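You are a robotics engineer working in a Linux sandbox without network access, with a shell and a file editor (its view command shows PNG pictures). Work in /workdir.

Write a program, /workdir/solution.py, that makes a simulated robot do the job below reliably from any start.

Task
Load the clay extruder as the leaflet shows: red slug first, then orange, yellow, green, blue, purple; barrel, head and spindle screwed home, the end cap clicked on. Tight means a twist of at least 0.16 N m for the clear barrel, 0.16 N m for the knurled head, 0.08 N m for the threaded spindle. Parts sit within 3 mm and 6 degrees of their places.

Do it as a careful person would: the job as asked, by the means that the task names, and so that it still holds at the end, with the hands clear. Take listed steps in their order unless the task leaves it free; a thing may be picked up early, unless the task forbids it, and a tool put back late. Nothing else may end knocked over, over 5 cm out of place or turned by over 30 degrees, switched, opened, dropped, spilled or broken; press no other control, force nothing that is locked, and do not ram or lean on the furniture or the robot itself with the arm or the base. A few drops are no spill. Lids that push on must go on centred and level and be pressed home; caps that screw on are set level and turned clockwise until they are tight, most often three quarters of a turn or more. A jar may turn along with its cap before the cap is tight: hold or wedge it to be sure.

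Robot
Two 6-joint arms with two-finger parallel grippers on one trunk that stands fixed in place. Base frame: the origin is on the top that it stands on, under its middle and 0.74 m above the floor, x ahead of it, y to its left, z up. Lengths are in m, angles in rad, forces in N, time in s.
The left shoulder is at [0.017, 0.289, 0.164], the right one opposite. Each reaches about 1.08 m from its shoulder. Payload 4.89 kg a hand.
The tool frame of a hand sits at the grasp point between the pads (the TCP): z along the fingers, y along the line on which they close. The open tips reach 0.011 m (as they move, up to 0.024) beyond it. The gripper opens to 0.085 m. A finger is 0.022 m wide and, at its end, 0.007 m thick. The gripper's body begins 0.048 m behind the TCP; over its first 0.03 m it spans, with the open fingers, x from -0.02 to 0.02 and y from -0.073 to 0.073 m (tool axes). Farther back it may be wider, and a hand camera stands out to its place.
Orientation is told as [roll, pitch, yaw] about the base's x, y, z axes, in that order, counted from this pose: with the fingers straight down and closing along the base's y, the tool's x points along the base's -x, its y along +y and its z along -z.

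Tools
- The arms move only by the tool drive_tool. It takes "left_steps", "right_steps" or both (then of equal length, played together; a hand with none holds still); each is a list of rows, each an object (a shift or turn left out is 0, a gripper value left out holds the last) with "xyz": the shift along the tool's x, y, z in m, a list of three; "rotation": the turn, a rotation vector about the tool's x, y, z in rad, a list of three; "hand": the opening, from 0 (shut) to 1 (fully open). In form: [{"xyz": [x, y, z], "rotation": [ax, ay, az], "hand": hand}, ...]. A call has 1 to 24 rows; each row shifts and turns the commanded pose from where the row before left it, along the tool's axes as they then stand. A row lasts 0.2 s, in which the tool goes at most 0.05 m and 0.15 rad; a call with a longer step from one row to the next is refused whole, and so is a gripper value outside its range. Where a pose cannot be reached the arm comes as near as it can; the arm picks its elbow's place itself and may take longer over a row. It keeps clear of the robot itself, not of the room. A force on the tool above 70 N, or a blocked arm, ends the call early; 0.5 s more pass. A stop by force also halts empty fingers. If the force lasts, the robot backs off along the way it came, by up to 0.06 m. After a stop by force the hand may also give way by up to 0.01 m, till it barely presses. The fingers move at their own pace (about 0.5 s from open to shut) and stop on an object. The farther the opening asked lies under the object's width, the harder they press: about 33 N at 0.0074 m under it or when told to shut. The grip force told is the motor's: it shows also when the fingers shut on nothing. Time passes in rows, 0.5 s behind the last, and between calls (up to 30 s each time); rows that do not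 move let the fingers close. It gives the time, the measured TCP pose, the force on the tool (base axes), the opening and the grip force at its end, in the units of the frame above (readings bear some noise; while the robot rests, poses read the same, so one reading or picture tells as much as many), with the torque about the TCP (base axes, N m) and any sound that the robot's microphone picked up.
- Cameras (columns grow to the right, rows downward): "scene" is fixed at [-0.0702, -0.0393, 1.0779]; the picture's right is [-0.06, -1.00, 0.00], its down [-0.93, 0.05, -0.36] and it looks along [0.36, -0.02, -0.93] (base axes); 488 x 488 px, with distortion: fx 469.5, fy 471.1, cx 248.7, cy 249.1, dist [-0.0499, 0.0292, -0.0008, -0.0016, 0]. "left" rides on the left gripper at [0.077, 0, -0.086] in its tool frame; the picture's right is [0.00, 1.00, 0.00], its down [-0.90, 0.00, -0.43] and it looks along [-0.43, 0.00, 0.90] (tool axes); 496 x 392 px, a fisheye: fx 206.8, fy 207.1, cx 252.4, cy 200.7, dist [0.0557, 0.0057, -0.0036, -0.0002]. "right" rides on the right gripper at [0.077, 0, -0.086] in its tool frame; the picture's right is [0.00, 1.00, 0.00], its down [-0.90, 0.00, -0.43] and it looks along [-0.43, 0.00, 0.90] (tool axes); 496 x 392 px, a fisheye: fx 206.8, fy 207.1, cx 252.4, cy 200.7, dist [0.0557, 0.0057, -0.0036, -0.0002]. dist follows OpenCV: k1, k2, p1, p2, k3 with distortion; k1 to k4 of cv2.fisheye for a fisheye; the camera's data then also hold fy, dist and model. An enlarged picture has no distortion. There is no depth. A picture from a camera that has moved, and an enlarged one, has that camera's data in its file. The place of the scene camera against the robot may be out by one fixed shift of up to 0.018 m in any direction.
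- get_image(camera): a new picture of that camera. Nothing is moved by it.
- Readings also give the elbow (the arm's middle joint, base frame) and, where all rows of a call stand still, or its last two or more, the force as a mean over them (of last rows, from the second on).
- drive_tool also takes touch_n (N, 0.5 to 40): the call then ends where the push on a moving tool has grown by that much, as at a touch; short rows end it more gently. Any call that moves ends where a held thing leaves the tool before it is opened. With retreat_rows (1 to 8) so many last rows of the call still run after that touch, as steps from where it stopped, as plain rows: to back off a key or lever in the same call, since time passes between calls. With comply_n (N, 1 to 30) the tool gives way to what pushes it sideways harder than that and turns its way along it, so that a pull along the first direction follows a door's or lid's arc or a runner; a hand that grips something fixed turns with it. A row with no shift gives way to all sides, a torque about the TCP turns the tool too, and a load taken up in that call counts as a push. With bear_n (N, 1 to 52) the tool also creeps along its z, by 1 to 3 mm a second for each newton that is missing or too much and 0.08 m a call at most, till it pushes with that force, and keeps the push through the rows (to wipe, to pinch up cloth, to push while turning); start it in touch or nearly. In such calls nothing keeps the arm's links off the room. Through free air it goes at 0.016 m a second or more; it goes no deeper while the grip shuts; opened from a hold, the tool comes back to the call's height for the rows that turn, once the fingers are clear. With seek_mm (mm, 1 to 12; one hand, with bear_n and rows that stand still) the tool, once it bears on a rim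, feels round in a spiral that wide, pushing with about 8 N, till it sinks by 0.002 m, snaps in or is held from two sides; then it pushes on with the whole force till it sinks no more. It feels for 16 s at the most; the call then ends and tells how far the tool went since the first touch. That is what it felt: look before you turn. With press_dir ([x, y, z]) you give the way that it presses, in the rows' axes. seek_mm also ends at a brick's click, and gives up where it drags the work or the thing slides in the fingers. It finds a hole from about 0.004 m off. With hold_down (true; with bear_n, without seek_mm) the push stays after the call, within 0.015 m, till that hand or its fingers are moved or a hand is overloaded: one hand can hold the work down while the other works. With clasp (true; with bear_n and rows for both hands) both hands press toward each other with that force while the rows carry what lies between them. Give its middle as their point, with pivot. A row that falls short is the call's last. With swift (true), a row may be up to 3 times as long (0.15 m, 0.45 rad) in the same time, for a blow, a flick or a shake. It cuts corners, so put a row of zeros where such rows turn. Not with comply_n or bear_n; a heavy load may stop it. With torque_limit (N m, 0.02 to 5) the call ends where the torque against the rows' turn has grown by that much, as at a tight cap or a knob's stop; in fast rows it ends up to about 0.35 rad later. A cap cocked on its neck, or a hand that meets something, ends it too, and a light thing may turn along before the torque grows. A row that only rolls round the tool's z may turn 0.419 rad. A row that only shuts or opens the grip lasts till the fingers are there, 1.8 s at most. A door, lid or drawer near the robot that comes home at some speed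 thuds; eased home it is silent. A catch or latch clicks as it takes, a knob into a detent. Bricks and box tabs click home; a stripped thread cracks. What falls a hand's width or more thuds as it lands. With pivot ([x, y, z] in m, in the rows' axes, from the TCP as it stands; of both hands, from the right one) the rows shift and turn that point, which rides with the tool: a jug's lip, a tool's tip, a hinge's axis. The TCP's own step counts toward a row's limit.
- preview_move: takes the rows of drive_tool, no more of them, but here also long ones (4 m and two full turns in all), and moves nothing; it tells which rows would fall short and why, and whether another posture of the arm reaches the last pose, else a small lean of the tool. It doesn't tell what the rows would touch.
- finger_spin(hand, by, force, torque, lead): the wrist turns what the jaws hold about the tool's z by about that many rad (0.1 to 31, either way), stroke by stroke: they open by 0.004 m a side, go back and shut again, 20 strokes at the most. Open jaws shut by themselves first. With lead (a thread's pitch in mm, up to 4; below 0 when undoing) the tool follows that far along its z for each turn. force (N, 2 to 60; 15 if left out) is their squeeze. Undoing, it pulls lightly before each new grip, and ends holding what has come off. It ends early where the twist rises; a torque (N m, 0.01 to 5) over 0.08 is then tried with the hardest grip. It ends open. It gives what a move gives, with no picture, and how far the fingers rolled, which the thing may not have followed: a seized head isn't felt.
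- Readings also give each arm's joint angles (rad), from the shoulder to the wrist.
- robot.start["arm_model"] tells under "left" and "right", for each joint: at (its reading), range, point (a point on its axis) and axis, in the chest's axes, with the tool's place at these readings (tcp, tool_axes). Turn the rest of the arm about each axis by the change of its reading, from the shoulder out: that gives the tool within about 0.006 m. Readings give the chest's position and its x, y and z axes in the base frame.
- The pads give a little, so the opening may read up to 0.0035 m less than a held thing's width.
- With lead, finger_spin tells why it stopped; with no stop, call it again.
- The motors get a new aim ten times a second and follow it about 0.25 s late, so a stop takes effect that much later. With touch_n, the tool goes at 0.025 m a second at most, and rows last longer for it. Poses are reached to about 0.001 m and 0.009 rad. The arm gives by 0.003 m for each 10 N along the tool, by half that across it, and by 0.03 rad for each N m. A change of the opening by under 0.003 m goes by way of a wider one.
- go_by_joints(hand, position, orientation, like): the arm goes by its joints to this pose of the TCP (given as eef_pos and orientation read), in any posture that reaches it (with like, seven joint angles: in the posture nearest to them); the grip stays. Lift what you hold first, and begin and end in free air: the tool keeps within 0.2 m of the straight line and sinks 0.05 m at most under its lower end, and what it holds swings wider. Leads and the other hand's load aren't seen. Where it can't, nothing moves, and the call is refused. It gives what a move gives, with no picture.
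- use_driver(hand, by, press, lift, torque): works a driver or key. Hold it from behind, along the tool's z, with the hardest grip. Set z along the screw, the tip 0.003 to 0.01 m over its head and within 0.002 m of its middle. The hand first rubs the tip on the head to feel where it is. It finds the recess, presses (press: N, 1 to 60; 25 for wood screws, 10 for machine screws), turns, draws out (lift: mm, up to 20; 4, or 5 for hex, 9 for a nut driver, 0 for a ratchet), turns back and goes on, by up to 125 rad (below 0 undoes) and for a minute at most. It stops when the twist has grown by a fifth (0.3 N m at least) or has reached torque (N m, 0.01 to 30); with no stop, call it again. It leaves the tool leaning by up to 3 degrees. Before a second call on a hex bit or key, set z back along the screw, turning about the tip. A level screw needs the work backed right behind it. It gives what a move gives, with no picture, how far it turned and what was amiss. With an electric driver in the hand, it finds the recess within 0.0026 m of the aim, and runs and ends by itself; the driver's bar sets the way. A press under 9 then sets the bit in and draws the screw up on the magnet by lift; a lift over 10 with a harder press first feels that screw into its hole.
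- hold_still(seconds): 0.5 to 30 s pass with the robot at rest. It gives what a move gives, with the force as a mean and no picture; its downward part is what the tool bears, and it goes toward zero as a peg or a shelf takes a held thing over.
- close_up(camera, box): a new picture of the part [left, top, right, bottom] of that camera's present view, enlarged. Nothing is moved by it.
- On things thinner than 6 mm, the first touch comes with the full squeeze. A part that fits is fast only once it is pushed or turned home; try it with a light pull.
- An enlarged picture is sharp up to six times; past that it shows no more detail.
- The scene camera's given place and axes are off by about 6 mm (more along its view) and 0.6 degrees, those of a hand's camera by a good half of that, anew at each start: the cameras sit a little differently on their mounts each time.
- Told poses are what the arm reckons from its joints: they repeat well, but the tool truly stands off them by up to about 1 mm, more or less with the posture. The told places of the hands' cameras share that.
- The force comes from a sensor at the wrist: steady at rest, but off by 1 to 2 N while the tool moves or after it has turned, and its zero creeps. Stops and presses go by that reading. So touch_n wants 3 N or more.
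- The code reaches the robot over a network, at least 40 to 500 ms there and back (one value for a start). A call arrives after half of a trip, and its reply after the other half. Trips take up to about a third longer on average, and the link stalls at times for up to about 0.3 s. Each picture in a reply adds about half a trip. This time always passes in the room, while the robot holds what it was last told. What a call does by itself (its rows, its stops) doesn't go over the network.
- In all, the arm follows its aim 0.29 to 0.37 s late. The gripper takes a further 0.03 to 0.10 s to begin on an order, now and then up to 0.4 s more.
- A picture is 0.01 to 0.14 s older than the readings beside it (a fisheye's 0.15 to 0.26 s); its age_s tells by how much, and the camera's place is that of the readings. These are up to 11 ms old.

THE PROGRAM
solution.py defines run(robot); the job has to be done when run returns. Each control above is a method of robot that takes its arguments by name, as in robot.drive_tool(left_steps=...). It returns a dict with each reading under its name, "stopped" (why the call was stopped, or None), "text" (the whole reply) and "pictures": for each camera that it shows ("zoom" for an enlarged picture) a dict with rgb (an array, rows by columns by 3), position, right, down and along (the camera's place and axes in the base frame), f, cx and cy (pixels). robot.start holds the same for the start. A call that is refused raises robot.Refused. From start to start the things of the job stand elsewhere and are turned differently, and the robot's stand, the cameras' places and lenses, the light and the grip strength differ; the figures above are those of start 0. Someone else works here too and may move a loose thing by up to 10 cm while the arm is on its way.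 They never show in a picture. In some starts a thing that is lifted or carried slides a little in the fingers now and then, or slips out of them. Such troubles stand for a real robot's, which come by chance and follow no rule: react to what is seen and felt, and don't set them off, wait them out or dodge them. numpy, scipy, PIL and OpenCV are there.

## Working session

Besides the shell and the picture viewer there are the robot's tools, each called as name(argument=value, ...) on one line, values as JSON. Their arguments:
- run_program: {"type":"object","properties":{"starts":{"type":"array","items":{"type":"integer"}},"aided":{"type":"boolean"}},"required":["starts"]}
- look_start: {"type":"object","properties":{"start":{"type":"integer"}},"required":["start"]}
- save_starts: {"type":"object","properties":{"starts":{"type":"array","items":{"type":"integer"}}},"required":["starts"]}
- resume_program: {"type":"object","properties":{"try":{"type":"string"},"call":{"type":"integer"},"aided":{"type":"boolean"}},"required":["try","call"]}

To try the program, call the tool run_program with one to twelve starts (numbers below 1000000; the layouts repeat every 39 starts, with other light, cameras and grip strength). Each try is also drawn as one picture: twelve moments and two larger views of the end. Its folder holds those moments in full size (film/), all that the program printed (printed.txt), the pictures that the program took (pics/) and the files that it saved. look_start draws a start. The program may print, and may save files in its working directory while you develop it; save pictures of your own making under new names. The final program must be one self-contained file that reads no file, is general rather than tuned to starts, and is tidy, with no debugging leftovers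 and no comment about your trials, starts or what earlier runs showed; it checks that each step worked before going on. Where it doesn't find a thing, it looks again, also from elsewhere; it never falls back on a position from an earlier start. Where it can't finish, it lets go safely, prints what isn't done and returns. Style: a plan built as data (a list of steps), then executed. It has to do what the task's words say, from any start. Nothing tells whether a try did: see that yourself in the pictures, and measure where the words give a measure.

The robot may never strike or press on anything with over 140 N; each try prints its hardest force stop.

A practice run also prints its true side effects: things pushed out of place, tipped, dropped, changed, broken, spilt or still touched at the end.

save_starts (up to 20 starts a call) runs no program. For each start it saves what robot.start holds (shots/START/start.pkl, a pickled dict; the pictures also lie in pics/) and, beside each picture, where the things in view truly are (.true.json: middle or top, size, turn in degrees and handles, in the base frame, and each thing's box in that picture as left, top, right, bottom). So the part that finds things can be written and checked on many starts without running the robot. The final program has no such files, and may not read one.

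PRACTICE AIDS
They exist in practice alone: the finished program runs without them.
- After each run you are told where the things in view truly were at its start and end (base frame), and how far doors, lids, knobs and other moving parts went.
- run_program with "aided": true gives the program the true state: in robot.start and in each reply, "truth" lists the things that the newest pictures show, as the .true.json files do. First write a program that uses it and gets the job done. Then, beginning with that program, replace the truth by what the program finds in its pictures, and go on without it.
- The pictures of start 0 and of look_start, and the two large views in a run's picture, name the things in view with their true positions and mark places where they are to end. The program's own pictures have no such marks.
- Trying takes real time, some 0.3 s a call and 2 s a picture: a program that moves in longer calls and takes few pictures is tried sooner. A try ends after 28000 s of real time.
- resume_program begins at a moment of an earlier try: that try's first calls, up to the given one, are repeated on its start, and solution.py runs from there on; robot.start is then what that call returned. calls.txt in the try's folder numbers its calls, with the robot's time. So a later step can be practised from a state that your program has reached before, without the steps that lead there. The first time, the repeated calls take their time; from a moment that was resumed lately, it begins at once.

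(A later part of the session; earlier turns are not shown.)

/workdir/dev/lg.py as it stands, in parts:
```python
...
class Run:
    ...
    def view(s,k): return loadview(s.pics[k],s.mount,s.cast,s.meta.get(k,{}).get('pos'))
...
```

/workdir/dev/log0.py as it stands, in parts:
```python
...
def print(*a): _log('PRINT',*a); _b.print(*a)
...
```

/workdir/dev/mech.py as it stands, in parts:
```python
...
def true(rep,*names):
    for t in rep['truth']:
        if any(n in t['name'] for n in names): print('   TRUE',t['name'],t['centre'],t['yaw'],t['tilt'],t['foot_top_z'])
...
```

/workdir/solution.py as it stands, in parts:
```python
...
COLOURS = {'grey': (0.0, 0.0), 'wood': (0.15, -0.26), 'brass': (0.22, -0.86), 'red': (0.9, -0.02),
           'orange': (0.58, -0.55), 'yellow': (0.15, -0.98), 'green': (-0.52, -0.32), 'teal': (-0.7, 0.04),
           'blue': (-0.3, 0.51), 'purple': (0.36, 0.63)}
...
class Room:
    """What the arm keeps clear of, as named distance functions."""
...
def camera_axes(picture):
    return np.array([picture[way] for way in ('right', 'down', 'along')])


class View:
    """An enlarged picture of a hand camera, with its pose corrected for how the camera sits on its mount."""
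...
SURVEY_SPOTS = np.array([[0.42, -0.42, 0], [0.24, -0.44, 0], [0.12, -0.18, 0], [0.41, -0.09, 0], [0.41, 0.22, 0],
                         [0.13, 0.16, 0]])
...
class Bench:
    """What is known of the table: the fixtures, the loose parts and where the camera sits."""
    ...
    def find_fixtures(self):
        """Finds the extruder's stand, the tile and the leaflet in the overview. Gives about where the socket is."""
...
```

run_program(starts=[507,510,513,517,519,521,525,530,534,536,540,544])

```text
start 507: the program ran to its end; ended at 1106 s after 503 calls; force stops 0; side effects: none; picture: runs/062_start507/film.png
truly, at the start (base frame, m): brass die middle [0.221, 0.259, 0.006], turned 63.0 degrees; seal ring middle [0.362, 0.103, 0.004], turned -172.0 degrees; red clay slug middle [0.316, -0.115, 0.006], turned -15.0 degrees; orange clay slug middle [0.211, 0.064, 0.006], turned -71.0 degrees; yellow clay slug middle [0.07, -0.263, 0.006], turned 34.0 degrees; green clay slug middle [0.106, -0.088, 0.006], turned 66.0 degrees; blue clay slug middle [0.326, -0.054, 0.006], turned -92.0 degrees; purple clay slug middle [0.327, 0.038, 0.006], turned -13.0 degrees; white piston middle [0.308, 0.2, 0.008], turned 56.0 degrees; hand wheel middle [0.324, -0.379, 0.006], turned 117.0 degrees; clear barrel middle [0.135, 0.132, 0.056], turned 0.0 degrees; knurled head middle [0.319, 0.334, 0.011], turned 106.0 degrees; threaded spindle middle [0.298, -0.217, 0.058], turned -65.0 degrees; teal end cap middle [0.148, -0.066, 0.008], turned -61.0 degrees; extruder leaflet middle [0.513, -0.102, 0.133], turned -92.0 degrees; drilled pine block middle [0.298, -0.217, 0.018], turned -65.0 degrees
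truly, at the end (base frame, m): brass die middle [0.21, -0.05, 0.065], turned 48.0 degrees; seal ring middle [0.21, -0.05, 0.066], turned -171.0 degrees; red clay slug middle [0.21, -0.049, 0.076], turned 3.0 degrees; orange clay slug middle [0.21, -0.05, 0.088], turned -89.0 degrees; yellow clay slug middle [0.21, -0.051, 0.1], turned -58.0 degrees; green clay slug middle [0.209, -0.05, 0.112], turned 56.0 degrees; blue clay slug middle [0.21, -0.05, 0.124], turned -84.0 degrees; purple clay slug middle [0.211, -0.05, 0.136], turned -9.0 degrees; white piston middle [0.21, -0.05, 0.15], turned 43.0 degrees; hand wheel middle [0.21, -0.05, 0.25], turned -168.0 degrees; clear barrel middle [0.21, -0.05, 0.108], turned -12.0 degrees; knurled head middle [0.21, -0.05, 0.164], turned 86.0 degrees; threaded spindle middle [0.21, -0.05, 0.213], turned -32.0 degrees; teal end cap middle [0.21, -0.05, 0.264], turned -61.0 degrees; extruder leaflet middle [0.513, -0.102, 0.133], turned -92.0 degrees; drilled pine block middle [0.298, -0.217, 0.018], turned -65.0 degrees
The extruder is loaded.

start 510: the program ran to its end; ended at 1023 s after 538 calls; force stops 0; side effects: none; picture: runs/062_start510/film.png
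truly, at the start (base frame, m): brass die middle [0.154, 0.113, 0.006], turned 25.0 degrees; seal ring middle [0.301, 0.174, 0.004], turned 147.0 degrees; red clay slug middle [0.444, -0.099, 0.006], turned 53.0 degrees; orange clay slug middle [0.218, -0.115, 0.006], turned -144.0 degrees; yellow clay slug middle [0.326, -0.139, 0.014], turned -93.0 degrees; green clay slug middle [0.149, -0.266, 0.006], turned -64.0 degrees; blue clay slug middle [0.235, -0.009, 0.006], turned -74.0 degrees; purple clay slug middle [0.419, -0.363, 0.006], turned 93.0 degrees; white piston middle [0.324, 0.089, 0.008], turned 3.0 degrees; hand wheel middle [0.51, -0.255, 0.006], turned -104.0 degrees; clear barrel middle [0.296, 0.009, 0.056], turned -116.0 degrees; knurled head middle [0.181, 0.027, 0.011], turned -110.0 degrees; threaded spindle middle [0.395, -0.211, 0.058], turned -88.0 degrees; teal end cap middle [0.359, -0.001, 0.008], turned -43.0 degrees; extruder leaflet middle [0.592, 0.017, 0.133], turned -85.0 degrees; gear cover middle [0.28, 0.33, 0.013], turned -90.0 degrees
truly, at the end (base frame, m): seal ring middle [0.31, -0.1, 0.066], turned 117.0 degrees; red clay slug middle [0.31, -0.1, 0.076], turned 74.0 degrees; orange clay slug middle [0.31, -0.101, 0.088], turned -153.0 degrees; yellow clay slug middle [0.31, -0.1, 0.1], turned -82.0 degrees; green clay slug middle [0.309, -0.1, 0.112], turned -79.0 degrees; blue clay slug middle [0.31, -0.1, 0.124], turned -83.0 degrees; purple clay slug middle [0.31, -0.101, 0.136], turned 138.0 degrees; white piston middle [0.31, -0.1, 0.15], turned -15.0 degrees; hand wheel middle [0.31, -0.099, 0.25], turned -78.0 degrees; clear barrel middle [0.31, -0.1, 0.108], turned -131.0 degrees; knurled head middle [0.31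, -0.1, 0.164], turned -145.0 degrees; threaded spindle middle [0.31, -0.1, 0.213], turned -70.0 degrees; teal end cap middle [0.31, -0.1, 0.264], turned -59.0 degrees; drilled pine block middle [0.395, -0.211, 0.018], turned -88.0 degrees; white glazed tile middle [0.28, -0.3, 0.003], turned -90.0 degrees; extruder leaflet middle [0.592, 0.017, 0.133], turned -85.0 degrees
The extruder is loaded.

start 513: the program ran to its end; ended at 1150 s after 543 calls; force stops 0; side effects: none; picture: runs/062_start513/film.png
truly, at the start (base frame, m): brass die middle [0.142, 0.225, 0.006], turned -173.0 degrees; seal ring middle [0.426, 0.326, 0.004], turned -146.0 degrees; red clay slug middle [0.412, -0.036, 0.006], turned -7.0 degrees; orange clay slug middle [0.209, -0.095, 0.006], turned -58.0 degrees; yellow clay slug middle [0.522, -0.344, 0.006], turned -131.0 degrees; green clay slug middle [0.332, -0.01, 0.014], turned -42.0 degrees; blue clay slug middle [0.253, 0.053, 0.006], turned 19.0 degrees; purple clay slug middle [0.43, -0.33, 0.006], turned 120.0 degrees; white piston middle [0.143, -0.077, 0.008], turned 153.0 degrees; hand wheel middle [0.314, -0.453, 0.006], turned -142.0 degrees; clear barrel middle [0.441, -0.109, 0.056], turned -37.0 degrees; knurled head middle [0.334, 0.122, 0.011], turned -175.0 degrees; threaded spindle middle [0.445, -0.193, 0.058], turned -106.0 degrees; teal end cap middle [0.195, 0.106, 0.008], turned -92.0 degrees; extruder leaflet middle [0.614, -0.05, 0.133], turned -90.0 degrees; drilled pine block middle [0.445, -0.193, 0.018], turned -106.0 degrees
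truly, at the end (base frame, m): brass die middle [0.31, -0.05, 0.065], turned 157.0 degrees; seal ring middle [0.31, -0.05, 0.066], turned -161.0 degrees; red clay slug middle [0.31, -0.05, 0.076], turned 1.0 degrees; orange clay slug middle [0.31, -0.05, 0.088], turned -68.0 degrees; yellow clay slug middle [0.309, -0.05, 0.1], turned -81.0 degrees; green clay slug middle [0.309, -0.05, 0.112], turned -52.0 degrees; blue clay slug middle [0.31, -0.049, 0.124], turned 7.0 degrees; purple clay slug middle [0.309, -0.05, 0.136], turned 167.0 degrees; white piston middle [0.31, -0.05, 0.15], turned 136.0 degrees; hand wheel middle [0.31, -0.05, 0.25], turned -80.0 degrees; clear barrel middle [0.31, -0.05, 0.108], turned -23.0 degrees; knurled head middle [0.31, -0.05, 0.164], turned 171.0 degrees; threaded spindle middle [0.31, -0.05, 0.213], turned -73.0 degrees; teal end cap middle [0.31, -0.05, 0.264], turned -107.0 degrees; drilled pine block middle [0.445, -0.193, 0.018], turned -106.0 degrees; extruder leaflet middle [0.614, -0.05, 0.133], turned -90.0 degrees
screw on the head: it slipped out of the fingers
The extruder is loaded.

start 517: the program ran to its end; ended at 1133 s after 589 calls; force stops 0; side effects: none; picture: runs/062_start517/film.png
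truly, at the start (base frame, m): brass die middle [0.199, -0.198, 0.006], turned -144.0 degrees; seal ring middle [0.338, 0.207, 0.004], turned -114.0 degrees; red clay slug middle [0.261, -0.026, 0.006], turned 0.0 degrees; orange clay slug middle [0.439, -0.338, 0.006], turned -117.0 degrees; yellow clay slug middle [0.223, -0.507, 0.006], turned 103.0 degrees; green clay slug middle [0.067, -0.208, 0.006], turned -151.0 degrees; blue clay slug middle [0.179, -0.368, 0.006], turned 128.0 degrees; purple clay slug middle [0.369, -0.032, 0.006], turned 121.0 degrees; white piston middle [0.405, -0.082, 0.008], turned -25.0 degrees; hand wheel middle [0.384, -0.405, 0.006], turned -172.0 degrees; clear barrel middle [0.128, -0.081, 0.056], turned 20.0 degrees; knurled head middle [0.314, 0.007, 0.011], turned -74.0 degrees; threaded spindle middle [0.441, -0.23, 0.058], turned -72.0 degrees; teal end cap middle [0.362, 0.057, 0.008], turned -84.0 degrees; extruder leaflet middle [0.596, -0.217, 0.133], turned -90.0 degrees; drilled pine block middle [0.441, -0.23, 0.018], turned -72.0 degrees
truly, at the end (base frame, m): brass die middle [0.31, -0.15, 0.065], turned -129.0 degrees; seal ring middle [0.311, -0.15, 0.066], turned -143.0 degrees; red clay slug middle [0.31, -0.15, 0.076], turned -13.0 degrees; orange clay slug middle [0.31, -0.149, 0.088], turned -90.0 degrees; yellow clay slug middle [0.31, -0.15, 0.1], turned 151.0 degrees; green clay slug middle [0.309, -0.149, 0.112], turned 107.0 degrees; blue clay slug middle [0.31, -0.149, 0.124], turned 173.0 degrees; purple clay slug middle [0.309, -0.149, 0.136], turned 106.0 degrees; white piston middle [0.31, -0.149, 0.15], turned -23.0 degrees; hand wheel middle [0.31, -0.15, 0.25], turned -127.0 degrees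; clear barrel middle [0.31, -0.15, 0.108], turned -11.0 degrees; knurled head middle [0.31, -0.15, 0.164], turned -90.0 degrees; threaded spindle middle [0.31, -0.15, 0.213], turned -57.0 degrees; teal end cap middle [0.31, -0.15, 0.264], turned -96.0 degrees; drilled pine block middle [0.441, -0.23, 0.018], turned -72.0 degrees; extruder leaflet middle [0.596, -0.217, 0.133], turned -90.0 degrees
seat the die: it slipped out of the fingers
The extruder is loaded.

start 519: the program ran to its end; ended at 1155 s after 545 calls; force stops 0; side effects: none; picture: runs/062_start519/film.png
truly, at the start (base frame, m): brass die middle [0.103, 0.16, 0.006], turned 42.0 degrees; seal ring middle [0.393, -0.024, 0.004], turned 116.0 degrees; red clay slug middle [0.302, 0.101, 0.006], turned -134.0 degrees; orange clay slug middle [0.123, -0.065, 0.006], turned 31.0 degrees; yellow clay slug middle [0.016, -0.164, 0.006], turned -167.0 degrees; green clay slug middle [0.089, -0.128, 0.006], turned -154.0 degrees; blue clay slug middle [0.271, 0.018, 0.01], turned -113.0 degrees; purple clay slug middle [0.207, -0.049, 0.006], turned -152.0 degrees; white piston middle [0.202, 0.285, 0.008], turned 6.0 degrees; hand wheel middle [0.113, 0.013, 0.006], turned 176.0 degrees; clear barrel middle [0.377, -0.107, 0.056], turned -133.0 degrees; knurled head middle [0.253, 0.269, 0.011], turned -74.0 degrees; threaded spindle middle [0.347, -0.176, 0.058], turned -86.0 degrees; teal end cap middle [0.262, 0.193, 0.008], turned 116.0 degrees; extruder leaflet middle [0.564, -0.034, 0.133], turned -91.0 degrees; drilled pine block middle [0.347, -0.176, 0.018], turned -86.0 degrees
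truly, at the end (base frame, m): seal ring middle [0.26, -0.05, 0.066], turned 130.0 degrees; red clay slug middle [0.261, -0.05, 0.076], turned -139.0 degrees; orange clay slug middle [0.261, -0.05, 0.088], turned 7.0 degrees; blue clay slug middle [0.26, -0.05, 0.124], turned -138.0 degrees; purple clay slug middle [0.26, -0.051, 0.136], turned -150.0 degrees; white piston middle [0.26, -0.05, 0.15], turned -25.0 degrees; hand wheel middle [0.26, -0.05, 0.25], turned 147.0 degrees; clear barrel middle [0.26, -0.05, 0.108], turned -118.0 degrees; knurled head middle [0.26, -0.05, 0.164], turned -92.0 degrees; threaded spindle middle [0.26, -0.05, 0.213], turned -53.0 degrees; teal end cap middle [0.26, -0.05, 0.264], turned 101.0 degrees; drilled pine block middle [0.347, -0.176, 0.018], turned -86.0 degrees; white glazed tile middle [0.23, -0.25, 0.003], turned -90.0 degrees; extruder leaflet middle [0.564, -0.034, 0.133], turned -91.0 degrees
The extruder is loaded.

start 521: the program ran to its end; ended at 1247 s after 584 calls; force stops 0; side effects: none; picture: runs/062_start521/film.png
truly, at the start (base frame, m): brass die middle [0.375, 0.084, 0.006], turned 35.0 degrees; seal ring middle [0.249, -0.001, 0.004], turned 43.0 degrees; red clay slug middle [0.024, -0.21, 0.006], turned 140.0 degrees; orange clay slug middle [0.131, -0.029, 0.006], turned -73.0 degrees; yellow clay slug middle [0.278, -0.363, 0.006], turned -39.0 degrees; green clay slug middle [0.079, -0.279, 0.006], turned 151.0 degrees; blue clay slug middle [0.296, 0.006, 0.006], turned -173.0 degrees; purple clay slug middle [0.046, -0.125, 0.006], turned 88.0 degrees; white piston middle [0.007, 0.123, 0.008], turned -17.0 degrees; hand wheel middle [0.354, -0.41, 0.006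], turned 166.0 degrees; clear barrel middle [0.289, -0.205, 0.056], turned 50.0 degrees; knurled head middle [0.29, -0.128, 0.011], turned -2.0 degrees; threaded spindle middle [0.364, -0.161, 0.058], turned -108.0 degrees; teal end cap middle [0.186, 0.009, 0.008], turned -169.0 degrees; extruder leaflet middle [0.51, -0.094, 0.133], turned -90.0 degrees; drilled pine block middle [0.364, -0.161, 0.018], turned -108.0 degrees
truly, at the end (base frame, m): brass die middle [0.21, -0.1, 0.065], turned 34.0 degrees; seal ring middle [0.209, -0.1, 0.066], turned 43.0 degrees; orange clay slug middle [0.21, -0.099, 0.088], turned -84.0 degrees; yellow clay slug middle [0.21, -0.1, 0.1], turned 17.0 degrees; blue clay slug middle [0.21, -0.099, 0.124], turned -175.0 degrees; hand wheel middle [0.21, -0.1, 0.25], turned -118.0 degrees; clear barrel middle [0.21, -0.1, 0.108], turned 80.0 degrees; knurled head middle [0.21, -0.1, 0.164], turned 23.0 degrees; threaded spindle middle [0.21, -0.1, 0.213], turned -89.0 degrees; teal end cap middle [0.21, -0.1, 0.264], turned 176.0 degrees; drilled pine block middle [0.364, -0.161, 0.018], turned -108.0 degrees; extruder leaflet middle [0.51, -0.094, 0.133], turned -90.0 degrees; white glazed tile middle [0.18, -0.3, 0.003], turned -90.0 degrees
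The extruder is loaded.

start 525: the program ran to its end; ended at 957 s after 525 calls; force stops 0; side effects: none; picture: runs/062_start525/film.png
truly, at the start (base frame, m): brass die middle [0.304, 0.155, 0.006], turned -70.0 degrees; seal ring middle [0.253, 0.106, 0.004], turned -88.0 degrees; red clay slug middle [0.189, -0.181, 0.006], turned 100.0 degrees; orange clay slug middle [0.185, -0.137, 0.006], turned -104.0 degrees; yellow clay slug middle [0.225, -0.079, 0.006], turned -37.0 degrees; green clay slug middle [0.411, -0.336, 0.006], turned -14.0 degrees; blue clay slug middle [0.085, -0.258, 0.006], turned 20.0 degrees; purple clay slug middle [0.451, -0.391, 0.006], turned 160.0 degrees; white piston middle [0.425, -0.038, 0.008], turned -161.0 degrees; hand wheel middle [0.305, -0.465, 0.006], turned -63.0 degrees; clear barrel middle [0.197, 0.247, 0.056], turned -55.0 degrees; knurled head middle [0.352, 0.053, 0.011], turned 151.0 degrees; threaded spindle middle [0.399, -0.183, 0.058], turned -123.0 degrees; teal end cap middle [0.254, -0.012, 0.008], turned 58.0 degrees; extruder leaflet middle [0.574, -0.101, 0.133], turned -90.0 degrees; drilled pine block middle [0.399, -0.183, 0.018], turned -123.0 degrees
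truly, at the end (base frame, m): brass die middle [0.31, -0.1, 0.065], turned -85.0 degrees; seal ring middle [0.31, -0.1, 0.066], turned -117.0 degrees; red clay slug middle [0.31, -0.1, 0.076], turned 105.0 degrees; orange clay slug middle [0.311, -0.1, 0.088], turned -123.0 degrees; yellow clay slug middle [0.31, -0.101, 0.1], turned -45.0 degrees; green clay slug middle [0.309, -0.1, 0.112], turned 38.0 degrees; purple clay slug middle [0.31, -0.101, 0.136], turned -161.0 degrees; white piston middle [0.31, -0.1, 0.15], turned -160.0 degrees; hand wheel middle [0.311, -0.1, 0.25], turned 10.0 degrees; clear barrel middle [0.31, -0.1, 0.108], turned -79.0 degrees; knurled head middle [0.31, -0.1, 0.164], turned 140.0 degrees; threaded spindle middle [0.31, -0.1, 0.213], turned -106.0 degrees; teal end cap middle [0.31, -0.1, 0.264], turned 27.0 degrees; drilled pine block middle [0.399, -0.183, 0.018], turned -123.0 degrees; extruder leaflet middle [0.574, -0.101, 0.133], turned -90.0 degrees; white glazed tile middle [0.28, -0.3, 0.003], turned -90.0 degrees
The extruder is loaded.

start 530: the program ran to its end; ended at 1303 s after 587 calls; force stops 0; side effects: none; picture: runs/062_start530/film.png
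truly, at the start (base frame, m): brass die middle [0.235, 0.126, 0.006], turned 178.0 degrees; seal ring middle [0.292, 0.14, 0.004], turned 77.0 degrees; red clay slug middle [0.164, -0.2, 0.006], turned -64.0 degrees; orange clay slug middle [0.214, 0.051, 0.006], turned -83.0 degrees; yellow clay slug middle [0.436, -0.398, 0.006], turned -80.0 degrees; green clay slug middle [0.319, -0.434, 0.006], turned 49.0 degrees; blue clay slug middle [0.27, -0.279, 0.012], turned 21.0 degrees; purple clay slug middle [0.495, -0.331, 0.006], turned 49.0 degrees; white piston middle [0.419, 0.046, 0.008], turned 79.0 degrees; hand wheel middle [0.431, -0.33, 0.006], turned -98.0 degrees; clear barrel middle [0.404, -0.088, 0.056], turned 1.0 degrees; knurled head middle [0.275, 0.017, 0.011], turned 148.0 degrees; threaded spindle middle [0.426, -0.252, 0.058], turned -73.0 degrees; teal end cap middle [0.369, 0.054, 0.008], turned 160.0 degrees; extruder leaflet middle [0.59, -0.066, 0.133], turned -88.0 degrees; drilled pine block middle [0.426, -0.252, 0.018], turned -73.0 degrees
truly, at the end (base frame, m): brass die middle [0.31, -0.1, 0.065], turned 148.0 degrees; seal ring middle [0.31, -0.1, 0.066], turned 62.0 degrees; red clay slug middle [0.311, -0.1, 0.076], turned -72.0 degrees; orange clay slug middle [0.311, -0.1, 0.088], turned -111.0 degrees; yellow clay slug middle [0.309, -0.1, 0.1], turned -34.0 degrees; green clay slug middle [0.31, -0.1, 0.112], turned 115.0 degrees; blue clay slug middle [0.31, -0.099, 0.124], turned 58.0 degrees; purple clay slug middle [0.31, -0.099, 0.136], turned 89.0 degrees; white piston middle [0.31, -0.1, 0.15], turned 81.0 degrees; hand wheel middle [0.31, -0.1, 0.25], turned -53.0 degrees; clear barrel middle [0.31, -0.1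, 0.108], turned 8.0 degrees; knurled head middle [0.31, -0.1, 0.164], turned 137.0 degrees; threaded spindle middle [0.31, -0.1, 0.213], turned -39.0 degrees; teal end cap middle [0.31, -0.1, 0.264], turned 144.0 degrees; drilled pine block middle [0.426, -0.252, 0.018], turned -73.0 degrees; white glazed tile middle [0.253, -0.293, 0.003], turned -89.0 degrees
make room for the end cap: the fingers missed the end cap
screw on the barrel: it slipped out of the fingers
The extruder is loaded.

start 534: the program ran to its end; ended at 1057 s after 562 calls; force stops 0; side effects: none; picture: runs/062_start534/film.png
truly, at the start (base frame, m): brass die middle [0.157, -0.017, 0.006], turned -101.0 degrees; seal ring middle [0.262, 0.141, 0.004], turned 174.0 degrees; red clay slug middle [0.375, -0.18, 0.006], turned -133.0 degrees; orange clay slug middle [0.455, -0.094, 0.006], turned 163.0 degrees; yellow clay slug middle [0.245, -0.379, 0.006], turned -94.0 degrees; green clay slug middle [0.095, -0.181, 0.006], turned 135.0 degrees; blue clay slug middle [0.442, -0.051, 0.006], turned 70.0 degrees; purple clay slug middle [0.282, 0.076, 0.006], turned 163.0 degrees; white piston middle [0.232, -0.068, 0.008], turned 99.0 degrees; hand wheel middle [0.429, -0.333, 0.006], turned -160.0 degrees; clear barrel middle [0.335, 0.297, 0.056], turned -21.0 degrees; knurled head middle [0.206, 0.079, 0.011], turned 116.0 degrees; threaded spindle middle [0.453, -0.184, 0.058], turned -101.0 degrees; teal end cap middle [0.323, 0.203, 0.008], turned 128.0 degrees; extruder leaflet middle [0.611, -0.067, 0.133], turned -90.0 degrees; drilled pine block middle [0.453, -0.184, 0.018], turned -101.0 degrees
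truly, at the end (base frame, m): brass die middle [0.31, -0.05, 0.065], turned -116.0 degrees; seal ring middle [0.309, -0.05, 0.066], turned 158.0 degrees; red clay slug middle [0.31, -0.051, 0.076], turned -110.0 degrees; orange clay slug middle [0.309, -0.05, 0.088], turned 176.0 degrees; yellow clay slug middle [0.31, -0.05, 0.1], turned -34.0 degrees; blue clay slug middle [0.31, -0.05, 0.124], turned 81.0 degrees; purple clay slug middle [0.311, -0.05, 0.136], turned 146.0 degrees; white piston middle [0.311, -0.05, 0.15], turned 106.0 degrees; hand wheel middle [0.309, -0.05, 0.25], turned -115.0 degrees; clear barrel middle [0.31, -0.05, 0.108], turned -35.0 degrees; knurled head middle [0.31, -0.05, 0.164], turned 100.0 degrees; threaded spindle middle [0.31, -0.05, 0.213], turned -67.0 degrees; teal end cap middle [0.31, -0.05, 0.264], turned 142.0 degrees; drilled pine block middle [0.453, -0.184, 0.018], turned -101.0 degrees; extruder leaflet middle [0.611, -0.067, 0.133], turned -90.0 degrees; white glazed tile middle [0.28, -0.25, 0.003], turned -90.0 degrees
screw on the barrel: it slipped out of the fingers
The extruder is loaded.

start 536: the program ran to its end; ended at 1304 s after 571 calls; force stops 0; side effects: none; picture: runs/062_start536/film.png
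truly, at the start (base frame, m): brass die middle [0.368, -0.052, 0.006], turned 167.0 degrees; seal ring middle [0.186, 0.21, 0.004], turned -84.0 degrees; red clay slug middle [0.273, -0.141, 0.006], turned 118.0 degrees; orange clay slug middle [0.096, -0.063, 0.006], turned 70.0 degrees; yellow clay slug middle [0.173, 0.075, 0.006], turned -68.0 degrees; green clay slug middle [0.078, -0.177, 0.006], turned 72.0 degrees; blue clay slug middle [0.131, -0.108, 0.006], turned -11.0 degrees; purple clay slug middle [0.272, -0.399, 0.006], turned 156.0 degrees; white piston middle [0.347, 0.05, 0.008], turned -40.0 degrees; hand wheel middle [0.366, -0.281, 0.006], turned 168.0 degrees; clear barrel middle [0.09, 0.117, 0.056], turned 113.0 degrees; knurled head middle [0.359, 0.179, 0.011], turned -39.0 degrees; threaded spindle middle [0.349, -0.136, 0.058], turned -112.0 degrees; teal end cap middle [0.079, 0.235, 0.008], turned -46.0 degrees; extruder leaflet middle [0.539, 0.034, 0.133], turned -98.0 degrees; drilled pine block middle [0.349, -0.136, 0.018], turned -112.0 degrees
truly, at the end (base frame, m): brass die middle [0.26, -0.05, 0.065], turned -178.0 degrees; seal ring middle [0.26, -0.05, 0.066], turned -114.0 degrees; red clay slug middle [0.261, -0.05, 0.076], turned 136.0 degrees; yellow clay slug middle [0.26, -0.05, 0.1], turned -85.0 degrees; blue clay slug middle [0.26, -0.05, 0.124], turned -28.0 degrees; purple clay slug middle [0.26, -0.05, 0.136], turned -163.0 degrees; white piston middle [0.26, -0.05, 0.15], turned -41.0 degrees; hand wheel middle [0.26, -0.05, 0.25], turned -146.0 degrees; clear barrel middle [0.26, -0.05, 0.108], turned 83.0 degrees; knurled head middle [0.26, -0.05, 0.164], turned -59.0 degrees; threaded spindle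 middle [0.26, -0.05, 0.213], turned -104.0 degrees; teal end cap middle [0.26, -0.05, 0.264], turned -76.0 degrees; drilled pine block middle [0.349, -0.136, 0.018], turned -112.0 degrees; extruder leaflet middle [0.539, 0.034, 0.133], turned -98.0 degrees; white glazed tile middle [0.23, -0.25, 0.003], turned -90.0 degrees
explore: the socket was not found
The extruder is loaded.

start 540: the program ran to its end; ended at 1129 s after 537 calls; force stops 0; side effects: none; picture: runs/062_start540/film.png
truly, at the start (base frame, m): brass die middle [0.284, 0.057, 0.006], turned 62.0 degrees; seal ring middle [0.207, -0.053, 0.004], turned 31.0 degrees; red clay slug middle [0.2, 0.07, 0.006], turned -66.0 degrees; orange clay slug middle [0.185, -0.237, 0.006], turned -126.0 degrees; yellow clay slug middle [0.4, -0.272, 0.006], turned -9.0 degrees; green clay slug middle [0.258, -0.402, 0.006], turned -24.0 degrees; blue clay slug middle [0.168, -0.324, 0.006], turned 17.0 degrees; purple clay slug middle [0.15, -0.147, 0.006], turned -173.0 degrees; white piston middle [0.38, 0.319, 0.008], turned 127.0 degrees; hand wheel middle [0.414, -0.034, 0.006], turned 0.0 degrees; clear barrel middle [0.421, -0.118, 0.056], turned -1.0 degrees; knurled head middle [0.315, 0.161, 0.011], turned -9.0 degrees; threaded spindle middle [0.441, -0.188, 0.058], turned -93.0 degrees; teal end cap middle [0.421, 0.119, 0.008], turned -119.0 degrees; extruder leaflet middle [0.592, -0.049, 0.133], turned -88.0 degrees; drilled pine block middle [0.441, -0.188, 0.018], turned -93.0 degrees
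truly, at the end (base frame, m): brass die middle [0.31, -0.05, 0.065], turned 62.0 degrees; seal ring middle [0.31, -0.05, 0.066], turned 17.0 degrees; red clay slug middle [0.31, -0.051, 0.076], turned -67.0 degrees; orange clay slug middle [0.31, -0.049, 0.088], turned -135.0 degrees; yellow clay slug middle [0.31, -0.05, 0.1], turned 27.0 degrees; green clay slug middle [0.31, -0.049, 0.112], turned 30.0 degrees; blue clay slug middle [0.31, -0.049, 0.124], turned 47.0 degrees; purple clay slug middle [0.309, -0.05, 0.136], turned -172.0 degrees; white piston middle [0.31, -0.049, 0.15], turned 114.0 degrees; hand wheel middle [0.31, -0.05, 0.25], turned 1.0 degrees; clear barrel middle [0.31, -0.05, 0.108], turned 14.0 degrees; knurled head middle [0.31, -0.05, 0.164], turned -28.0 degrees; threaded spindle middle [0.31, -0.05, 0.213], turned -69.0 degrees; teal end cap middle [0.31, -0.05, 0.264], turned -119.0 degrees; drilled pine block middle [0.441, -0.188, 0.018], turned -93.0 degrees; extruder leaflet middle [0.592, -0.049, 0.133], turned -88.0 degrees
The extruder is loaded.

start 544: the program ran to its end; ended at 1193 s after 584 calls; force stops 0; side effects: none; picture: runs/062_start544/film.png
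truly, at the start (base frame, m): brass die middle [0.124, -0.071, 0.006], turned 76.0 degrees; seal ring middle [0.287, 0.058, 0.004], turned -1.0 degrees; red clay slug middle [0.277, 0.008, 0.014], turned -124.0 degrees; orange clay slug middle [0.2, -0.127, 0.006], turned -141.0 degrees; yellow clay slug middle [0.083, -0.19, 0.006], turned 17.0 degrees; green clay slug middle [0.142, -0.215, 0.006], turned -140.0 degrees; blue clay slug middle [0.366, -0.256, 0.006], turned -146.0 degrees; purple clay slug middle [0.319, -0.242, 0.006], turned -40.0 degrees; white piston middle [0.218, 0.054, 0.008], turned -36.0 degrees; hand wheel middle [0.381, -0.088, 0.006], turned 58.0 degrees; clear barrel middle [0.253, 0.14, 0.056], turned 23.0 degrees; knurled head middle [0.346, 0.28, 0.011], turned -71.0 degrees; threaded spindle middle [0.353, -0.179, 0.058], turned -84.0 degrees; teal end cap middle [0.429, 0.02, 0.008], turned 111.0 degrees; extruder leaflet middle [0.567, -0.075, 0.133], turned -89.0 degrees; drilled pine block middle [0.353, -0.179, 0.018], turned -84.0 degrees
truly, at the end (base frame, m): brass die middle [0.26, -0.05, 0.065], turned 62.0 degrees; seal ring middle [0.26, -0.05, 0.066], turned -1.0 degrees; red clay slug middle [0.259, -0.05, 0.076], turned -96.0 degrees; orange clay slug middle [0.26, -0.05, 0.088], turned -139.0 degrees; yellow clay slug middle [0.26, -0.05, 0.1], turned 5.0 degrees; green clay slug middle [0.26, -0.05, 0.112], turned -146.0 degrees; blue clay slug middle [0.259, -0.05, 0.124], turned -112.0 degrees; purple clay slug middle [0.26, -0.051, 0.136], turned -10.0 degrees; white piston middle [0.259, -0.05, 0.15], turned -50.0 degrees; hand wheel middle [0.26, -0.05, 0.25], turned 73.0 degrees; clear barrel middle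 [0.26, -0.05, 0.108], turned 13.0 degrees; knurled head middle [0.26, -0.05, 0.164], turned -83.0 degrees; threaded spindle middle [0.26, -0.05, 0.213], turned -54.0 degrees; teal end cap middle [0.26, -0.05, 0.264], turned -56.0 degrees; drilled pine block middle [0.353, -0.179, 0.018], turned -84.0 degrees; extruder leaflet middle [0.567, -0.075, 0.133], turned -89.0 degrees
make room for the end cap: the end cap slipped in the fingers
The extruder is loaded.
```

```bash
cd /workdir && cmp solution.py tmp/solution_062.py && echo clean-same; python3 dev/cal412.py runs/062_start536 0 12 | cut -c1-150; ls runs/062_start521/film; python3 -c "
import cv2; print(cv2.imread('runs/062_start521/film.png').shape)"
```

```text
clean-same
prior [ 0.478 -0.11   0.062] -8.0
036_zoom.png 0.20 [ 3.  -1.4  2.8] fit [0.28 0.12  nan] | 0.07 [ 10.7 -14.1  -0.5] fit [0.18 0.13  nan] | 0.07 [ -2.6 -15.4  -0.2] fit [0.16 0.14  nan
040_zoom.png 0.18 [ 6.5 -0.3  1.7] fit [0.25 0.06  nan] | 0.13 [  4.7 -15.1   1.2] fit [0.15 0.17  nan] | 0.07 [ 8.8 14.9  0.4] fit [0.15 0.14  nan]
046_zoom.png 0.22 [ -1.8 -14.5   0. ] fit [0.26 0.22  nan] | 0.18 [0.8 3.  1.2] fit [0.27 0.11  nan] | 0.12 [14.4  9.4 -0.3] fit [0.12 0.14  nan]
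050_zoom.png 0.27 [ 7.6  8.  -0.4] fit [0.26 0.23  nan] | 0.17 [ 4.9 -7.1 -0.9] fit [0.3  0.16  nan] | 0.07 [-7.8  7.2 -0.5] fit [0.26 0.18  nan]
054_zoom.png 0.21 [  4.1 -12.9   0.2] fit [0.21 0.12  nan] | 0.14 [ 3.5  4.1 -2.1] fit [0.21 0.29  nan] | 0.04 [-13.9   6.6  -0.2] fit [0.16 0.19  nan
060_zoom.png 0.20 [ -6.5 -14.2   3.3] fit [0.37 0.22  nan] | 0.17 [-5.1  2.2  0.5] fit [0.25 0.13  nan] | 0.12 [ 7.6  8.9 -0.2] fit [0.12 0.14  nan]
prior [ 0.264 -0.048  0.062] 1.0
093_zoom.png 0.69 [-2.6 -7.4  7.6] fit [0.98 0.75  nan] | 0.04 [ 9.  -0.1  1. ] fit [0.17 0.06  nan] | 0.02 [15.1 12.8  0.3] fit [0.05 0.06  nan]
096_zoom.png 0.65 [-5.2 -6.7  4.5] fit [0.98 0.68  nan] | 0.04 [ 9.7  0.8 -1.1] fit [0.17 0.09  nan] | 0.00 [-15.7   0.4   2.2] fit [0.22 0.07  nan]
100_zoom.png 0.70 [-0.3 -2.6  7.1] fit [0.98 0.85  nan] | 0.04 [12.5 13.2 -0.6] fit [0.08 0.04  nan] | 0.00 [-40.8 -40.2  -0.9] fit [0.02 0.03  nan]
103_zoom.png 0.64 [-0.4 -3.3  6.1] fit [0.97 0.57  nan] | 0.01 [ 13.7 -15.6   0.5] fit [0.13 0.17  nan] | 0.01 [ -9.8 -12.4  -0.6] fit [0.24 0.06  nan
108_zoom.png 0.73 [-6.9 -1.7  4.1] fit [0.98 0.89  nan] | 0.09 [-6.2 10.5  0.4] fit [0.19 0.21  nan] | 0.05 [ 7.8 10.3 -1. ] fit [0.12 0.26  nan]
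111_zoom.png 0.72 [-7.  -4.4  5.6] fit [0.98 0.52  nan] | 0.05 [ 5.9 -3.3 -0.5] fit [0.14 0.05  nan] | 0.03 [ 7.2 11.3 -1. ] fit [0.08 0.12  nan]
00_0s.png
01_37s.png
02_76s.png
03_136s.png
04_191s.png
05_265s.png
06_331s.png
07_456s.png
08_684s.png
09_848s.png
10_1056s.png
11_1247s.png
(1000, 1280, 3)
```

View /workdir/runs/062_start530/film.png

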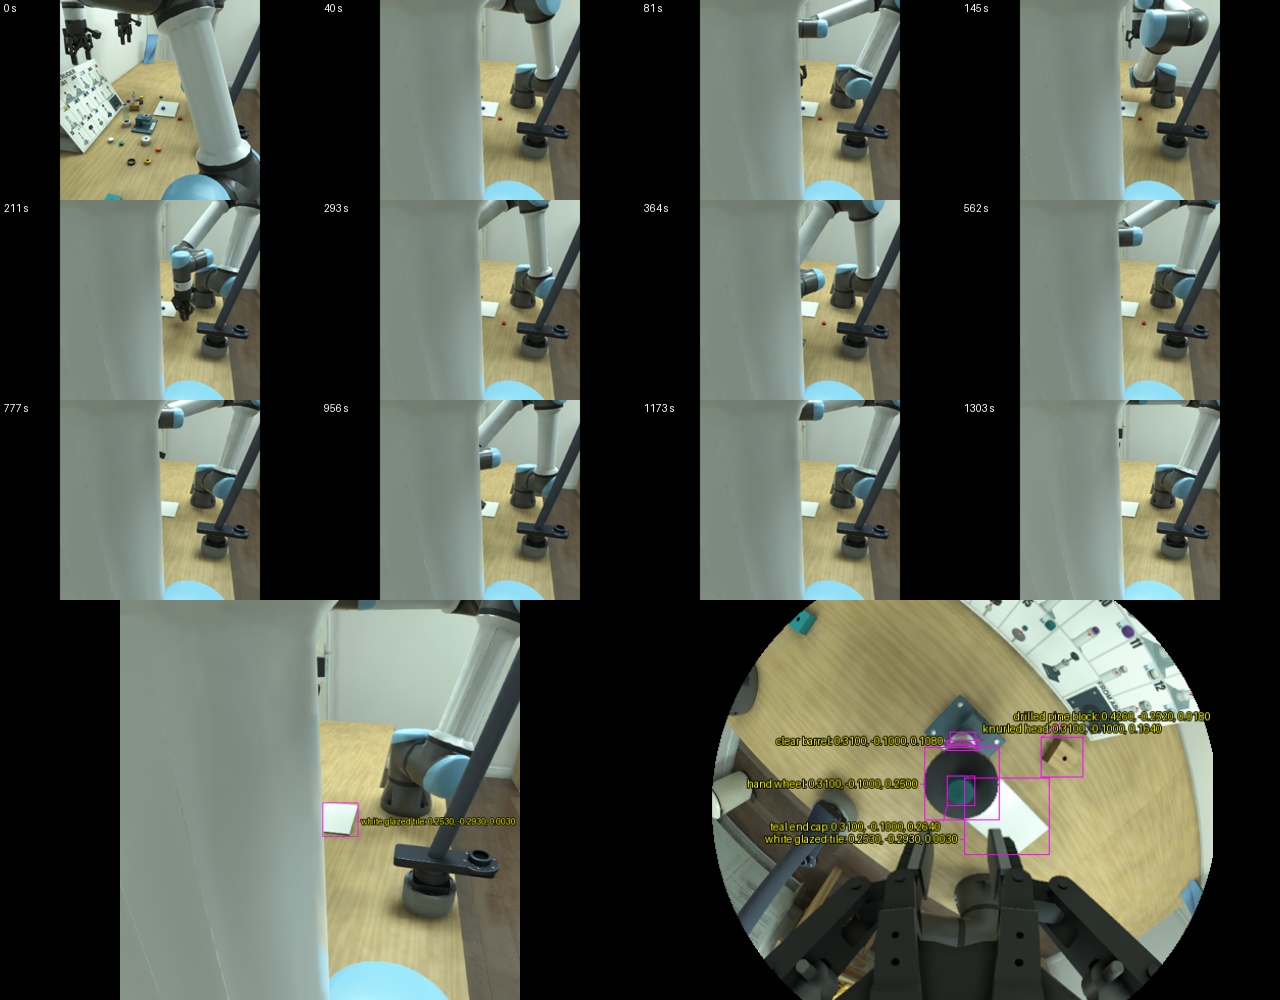

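```bash
cd /workdir && python3 - <<'EOF'
import json,glob
for f in sorted(glob.glob('shots/23/pics/*.true.json')):
    j=json.load(open(f)); L=j if isinstance(j,list) else j.get('things',j)
    print(f,[(t['name'],t['centre']) for t in L if 'tile' in t['name']])
EOF
cat > dev/fix.py <<'EOF'
# python3 dev/fix.py RUNGLOB... : fixture search on the first overview of each run
import sys, json, glob, pickle, os, multiprocessing as mp
exec(open('/workdir/solution.py').read())
cv2.setNumThreads(1)
def load(f,cast=np.zeros(3,np.float32)):
    j=json.load(open(f[:-4]+'.json')); j['rgb']=cv2.imread(f)[...,::-1]
    return View(j,(np.array(j['position']),camera_axes(j)),np.zeros(6),cast)
class E: mount=np.zeros(6); cast=np.zeros(3,np.float32)
_fs=find_shape; CALLS=[]
def find_shape(layer,*a):
    r=_fs(layer,*a); CALLS.append((layer,r,a)); return r
def one(d,first=0):
    Z=sorted(glob.glob(d+'/pics/*_zoom.png'),key=lambda f:int(f.split('/')[-1].split('_')[0]))[first:]
    class A: room=Room()
    b=Bench(A,E); CALLS.clear()
    ov=[(load(f),s) for f,s in zip(Z[:6],SURVEY_SPOTS)]
    tints = np.concatenate([view.tones[::4, ::4, 1:].reshape(-1, 2) for view, _ in ov])
    cast = np.float32([0, *(np.median(tints, 0) - COLOURS['wood'])])
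    for v,_ in ov: v.tones-=cast
    b.overview=ov
    try: s=b.find_fixtures()
    except Trouble: s=None
    return d[-12:],s,[(round(r.score,2),round(r.cell[0]*0.002,3),round(r.cell[1]*0.002-0.6,3),int(round(np.degrees(r.yaw)))) for _,r,_ in CALLS]
if __name__=='__main__' and sys.argv[0].endswith('fix.py'):
    D=sorted(sum([glob.glob(f'/workdir/runs/{p}') for p in sys.argv[1:]],[]))
    if len(D)==1:
        print(one(D[0])); cv2.imwrite('/workdir/tmp/fix.png',np.hstack([np.uint8(255*l[::-1,::-1]) for l,_,_ in CALLS]))
    else:
        with mp.Pool(2) as P:
            for x in P.map(one,D): print(x[0],x[2])
EOF
python3 dev/fix.py 062_start536; python3 - <<'EOF'
import cv2,glob,numpy as np
Z=sorted(glob.glob('/workdir/runs/062_start536/pics/*_zoom.png'))[:6]
a=cv2.imread('/workdir/tmp/fix.png'); t=np.hstack([cv2.resize(cv2.imread(z),(375,375)) for z in (Z[0],Z[2],Z[3],Z[4])])
cv2.imwrite('/workdir/tmp/fix2.png',np.vstack([a,t]))
EOF
```

```text
shots/23/pics/000_left.true.json []
shots/23/pics/000_right.true.json []
shots/23/pics/000_scene.true.json []
('062_start536', array([ 0.478, -0.11 ,  0.062]), [(0.67, np.float64(0.478), np.float64(-0.11), -8), (0.88, np.float64(0.232), np.float64(-0.256), 0), (0.87, np.float64(0.448), np.float64(0.038), -8)])
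```

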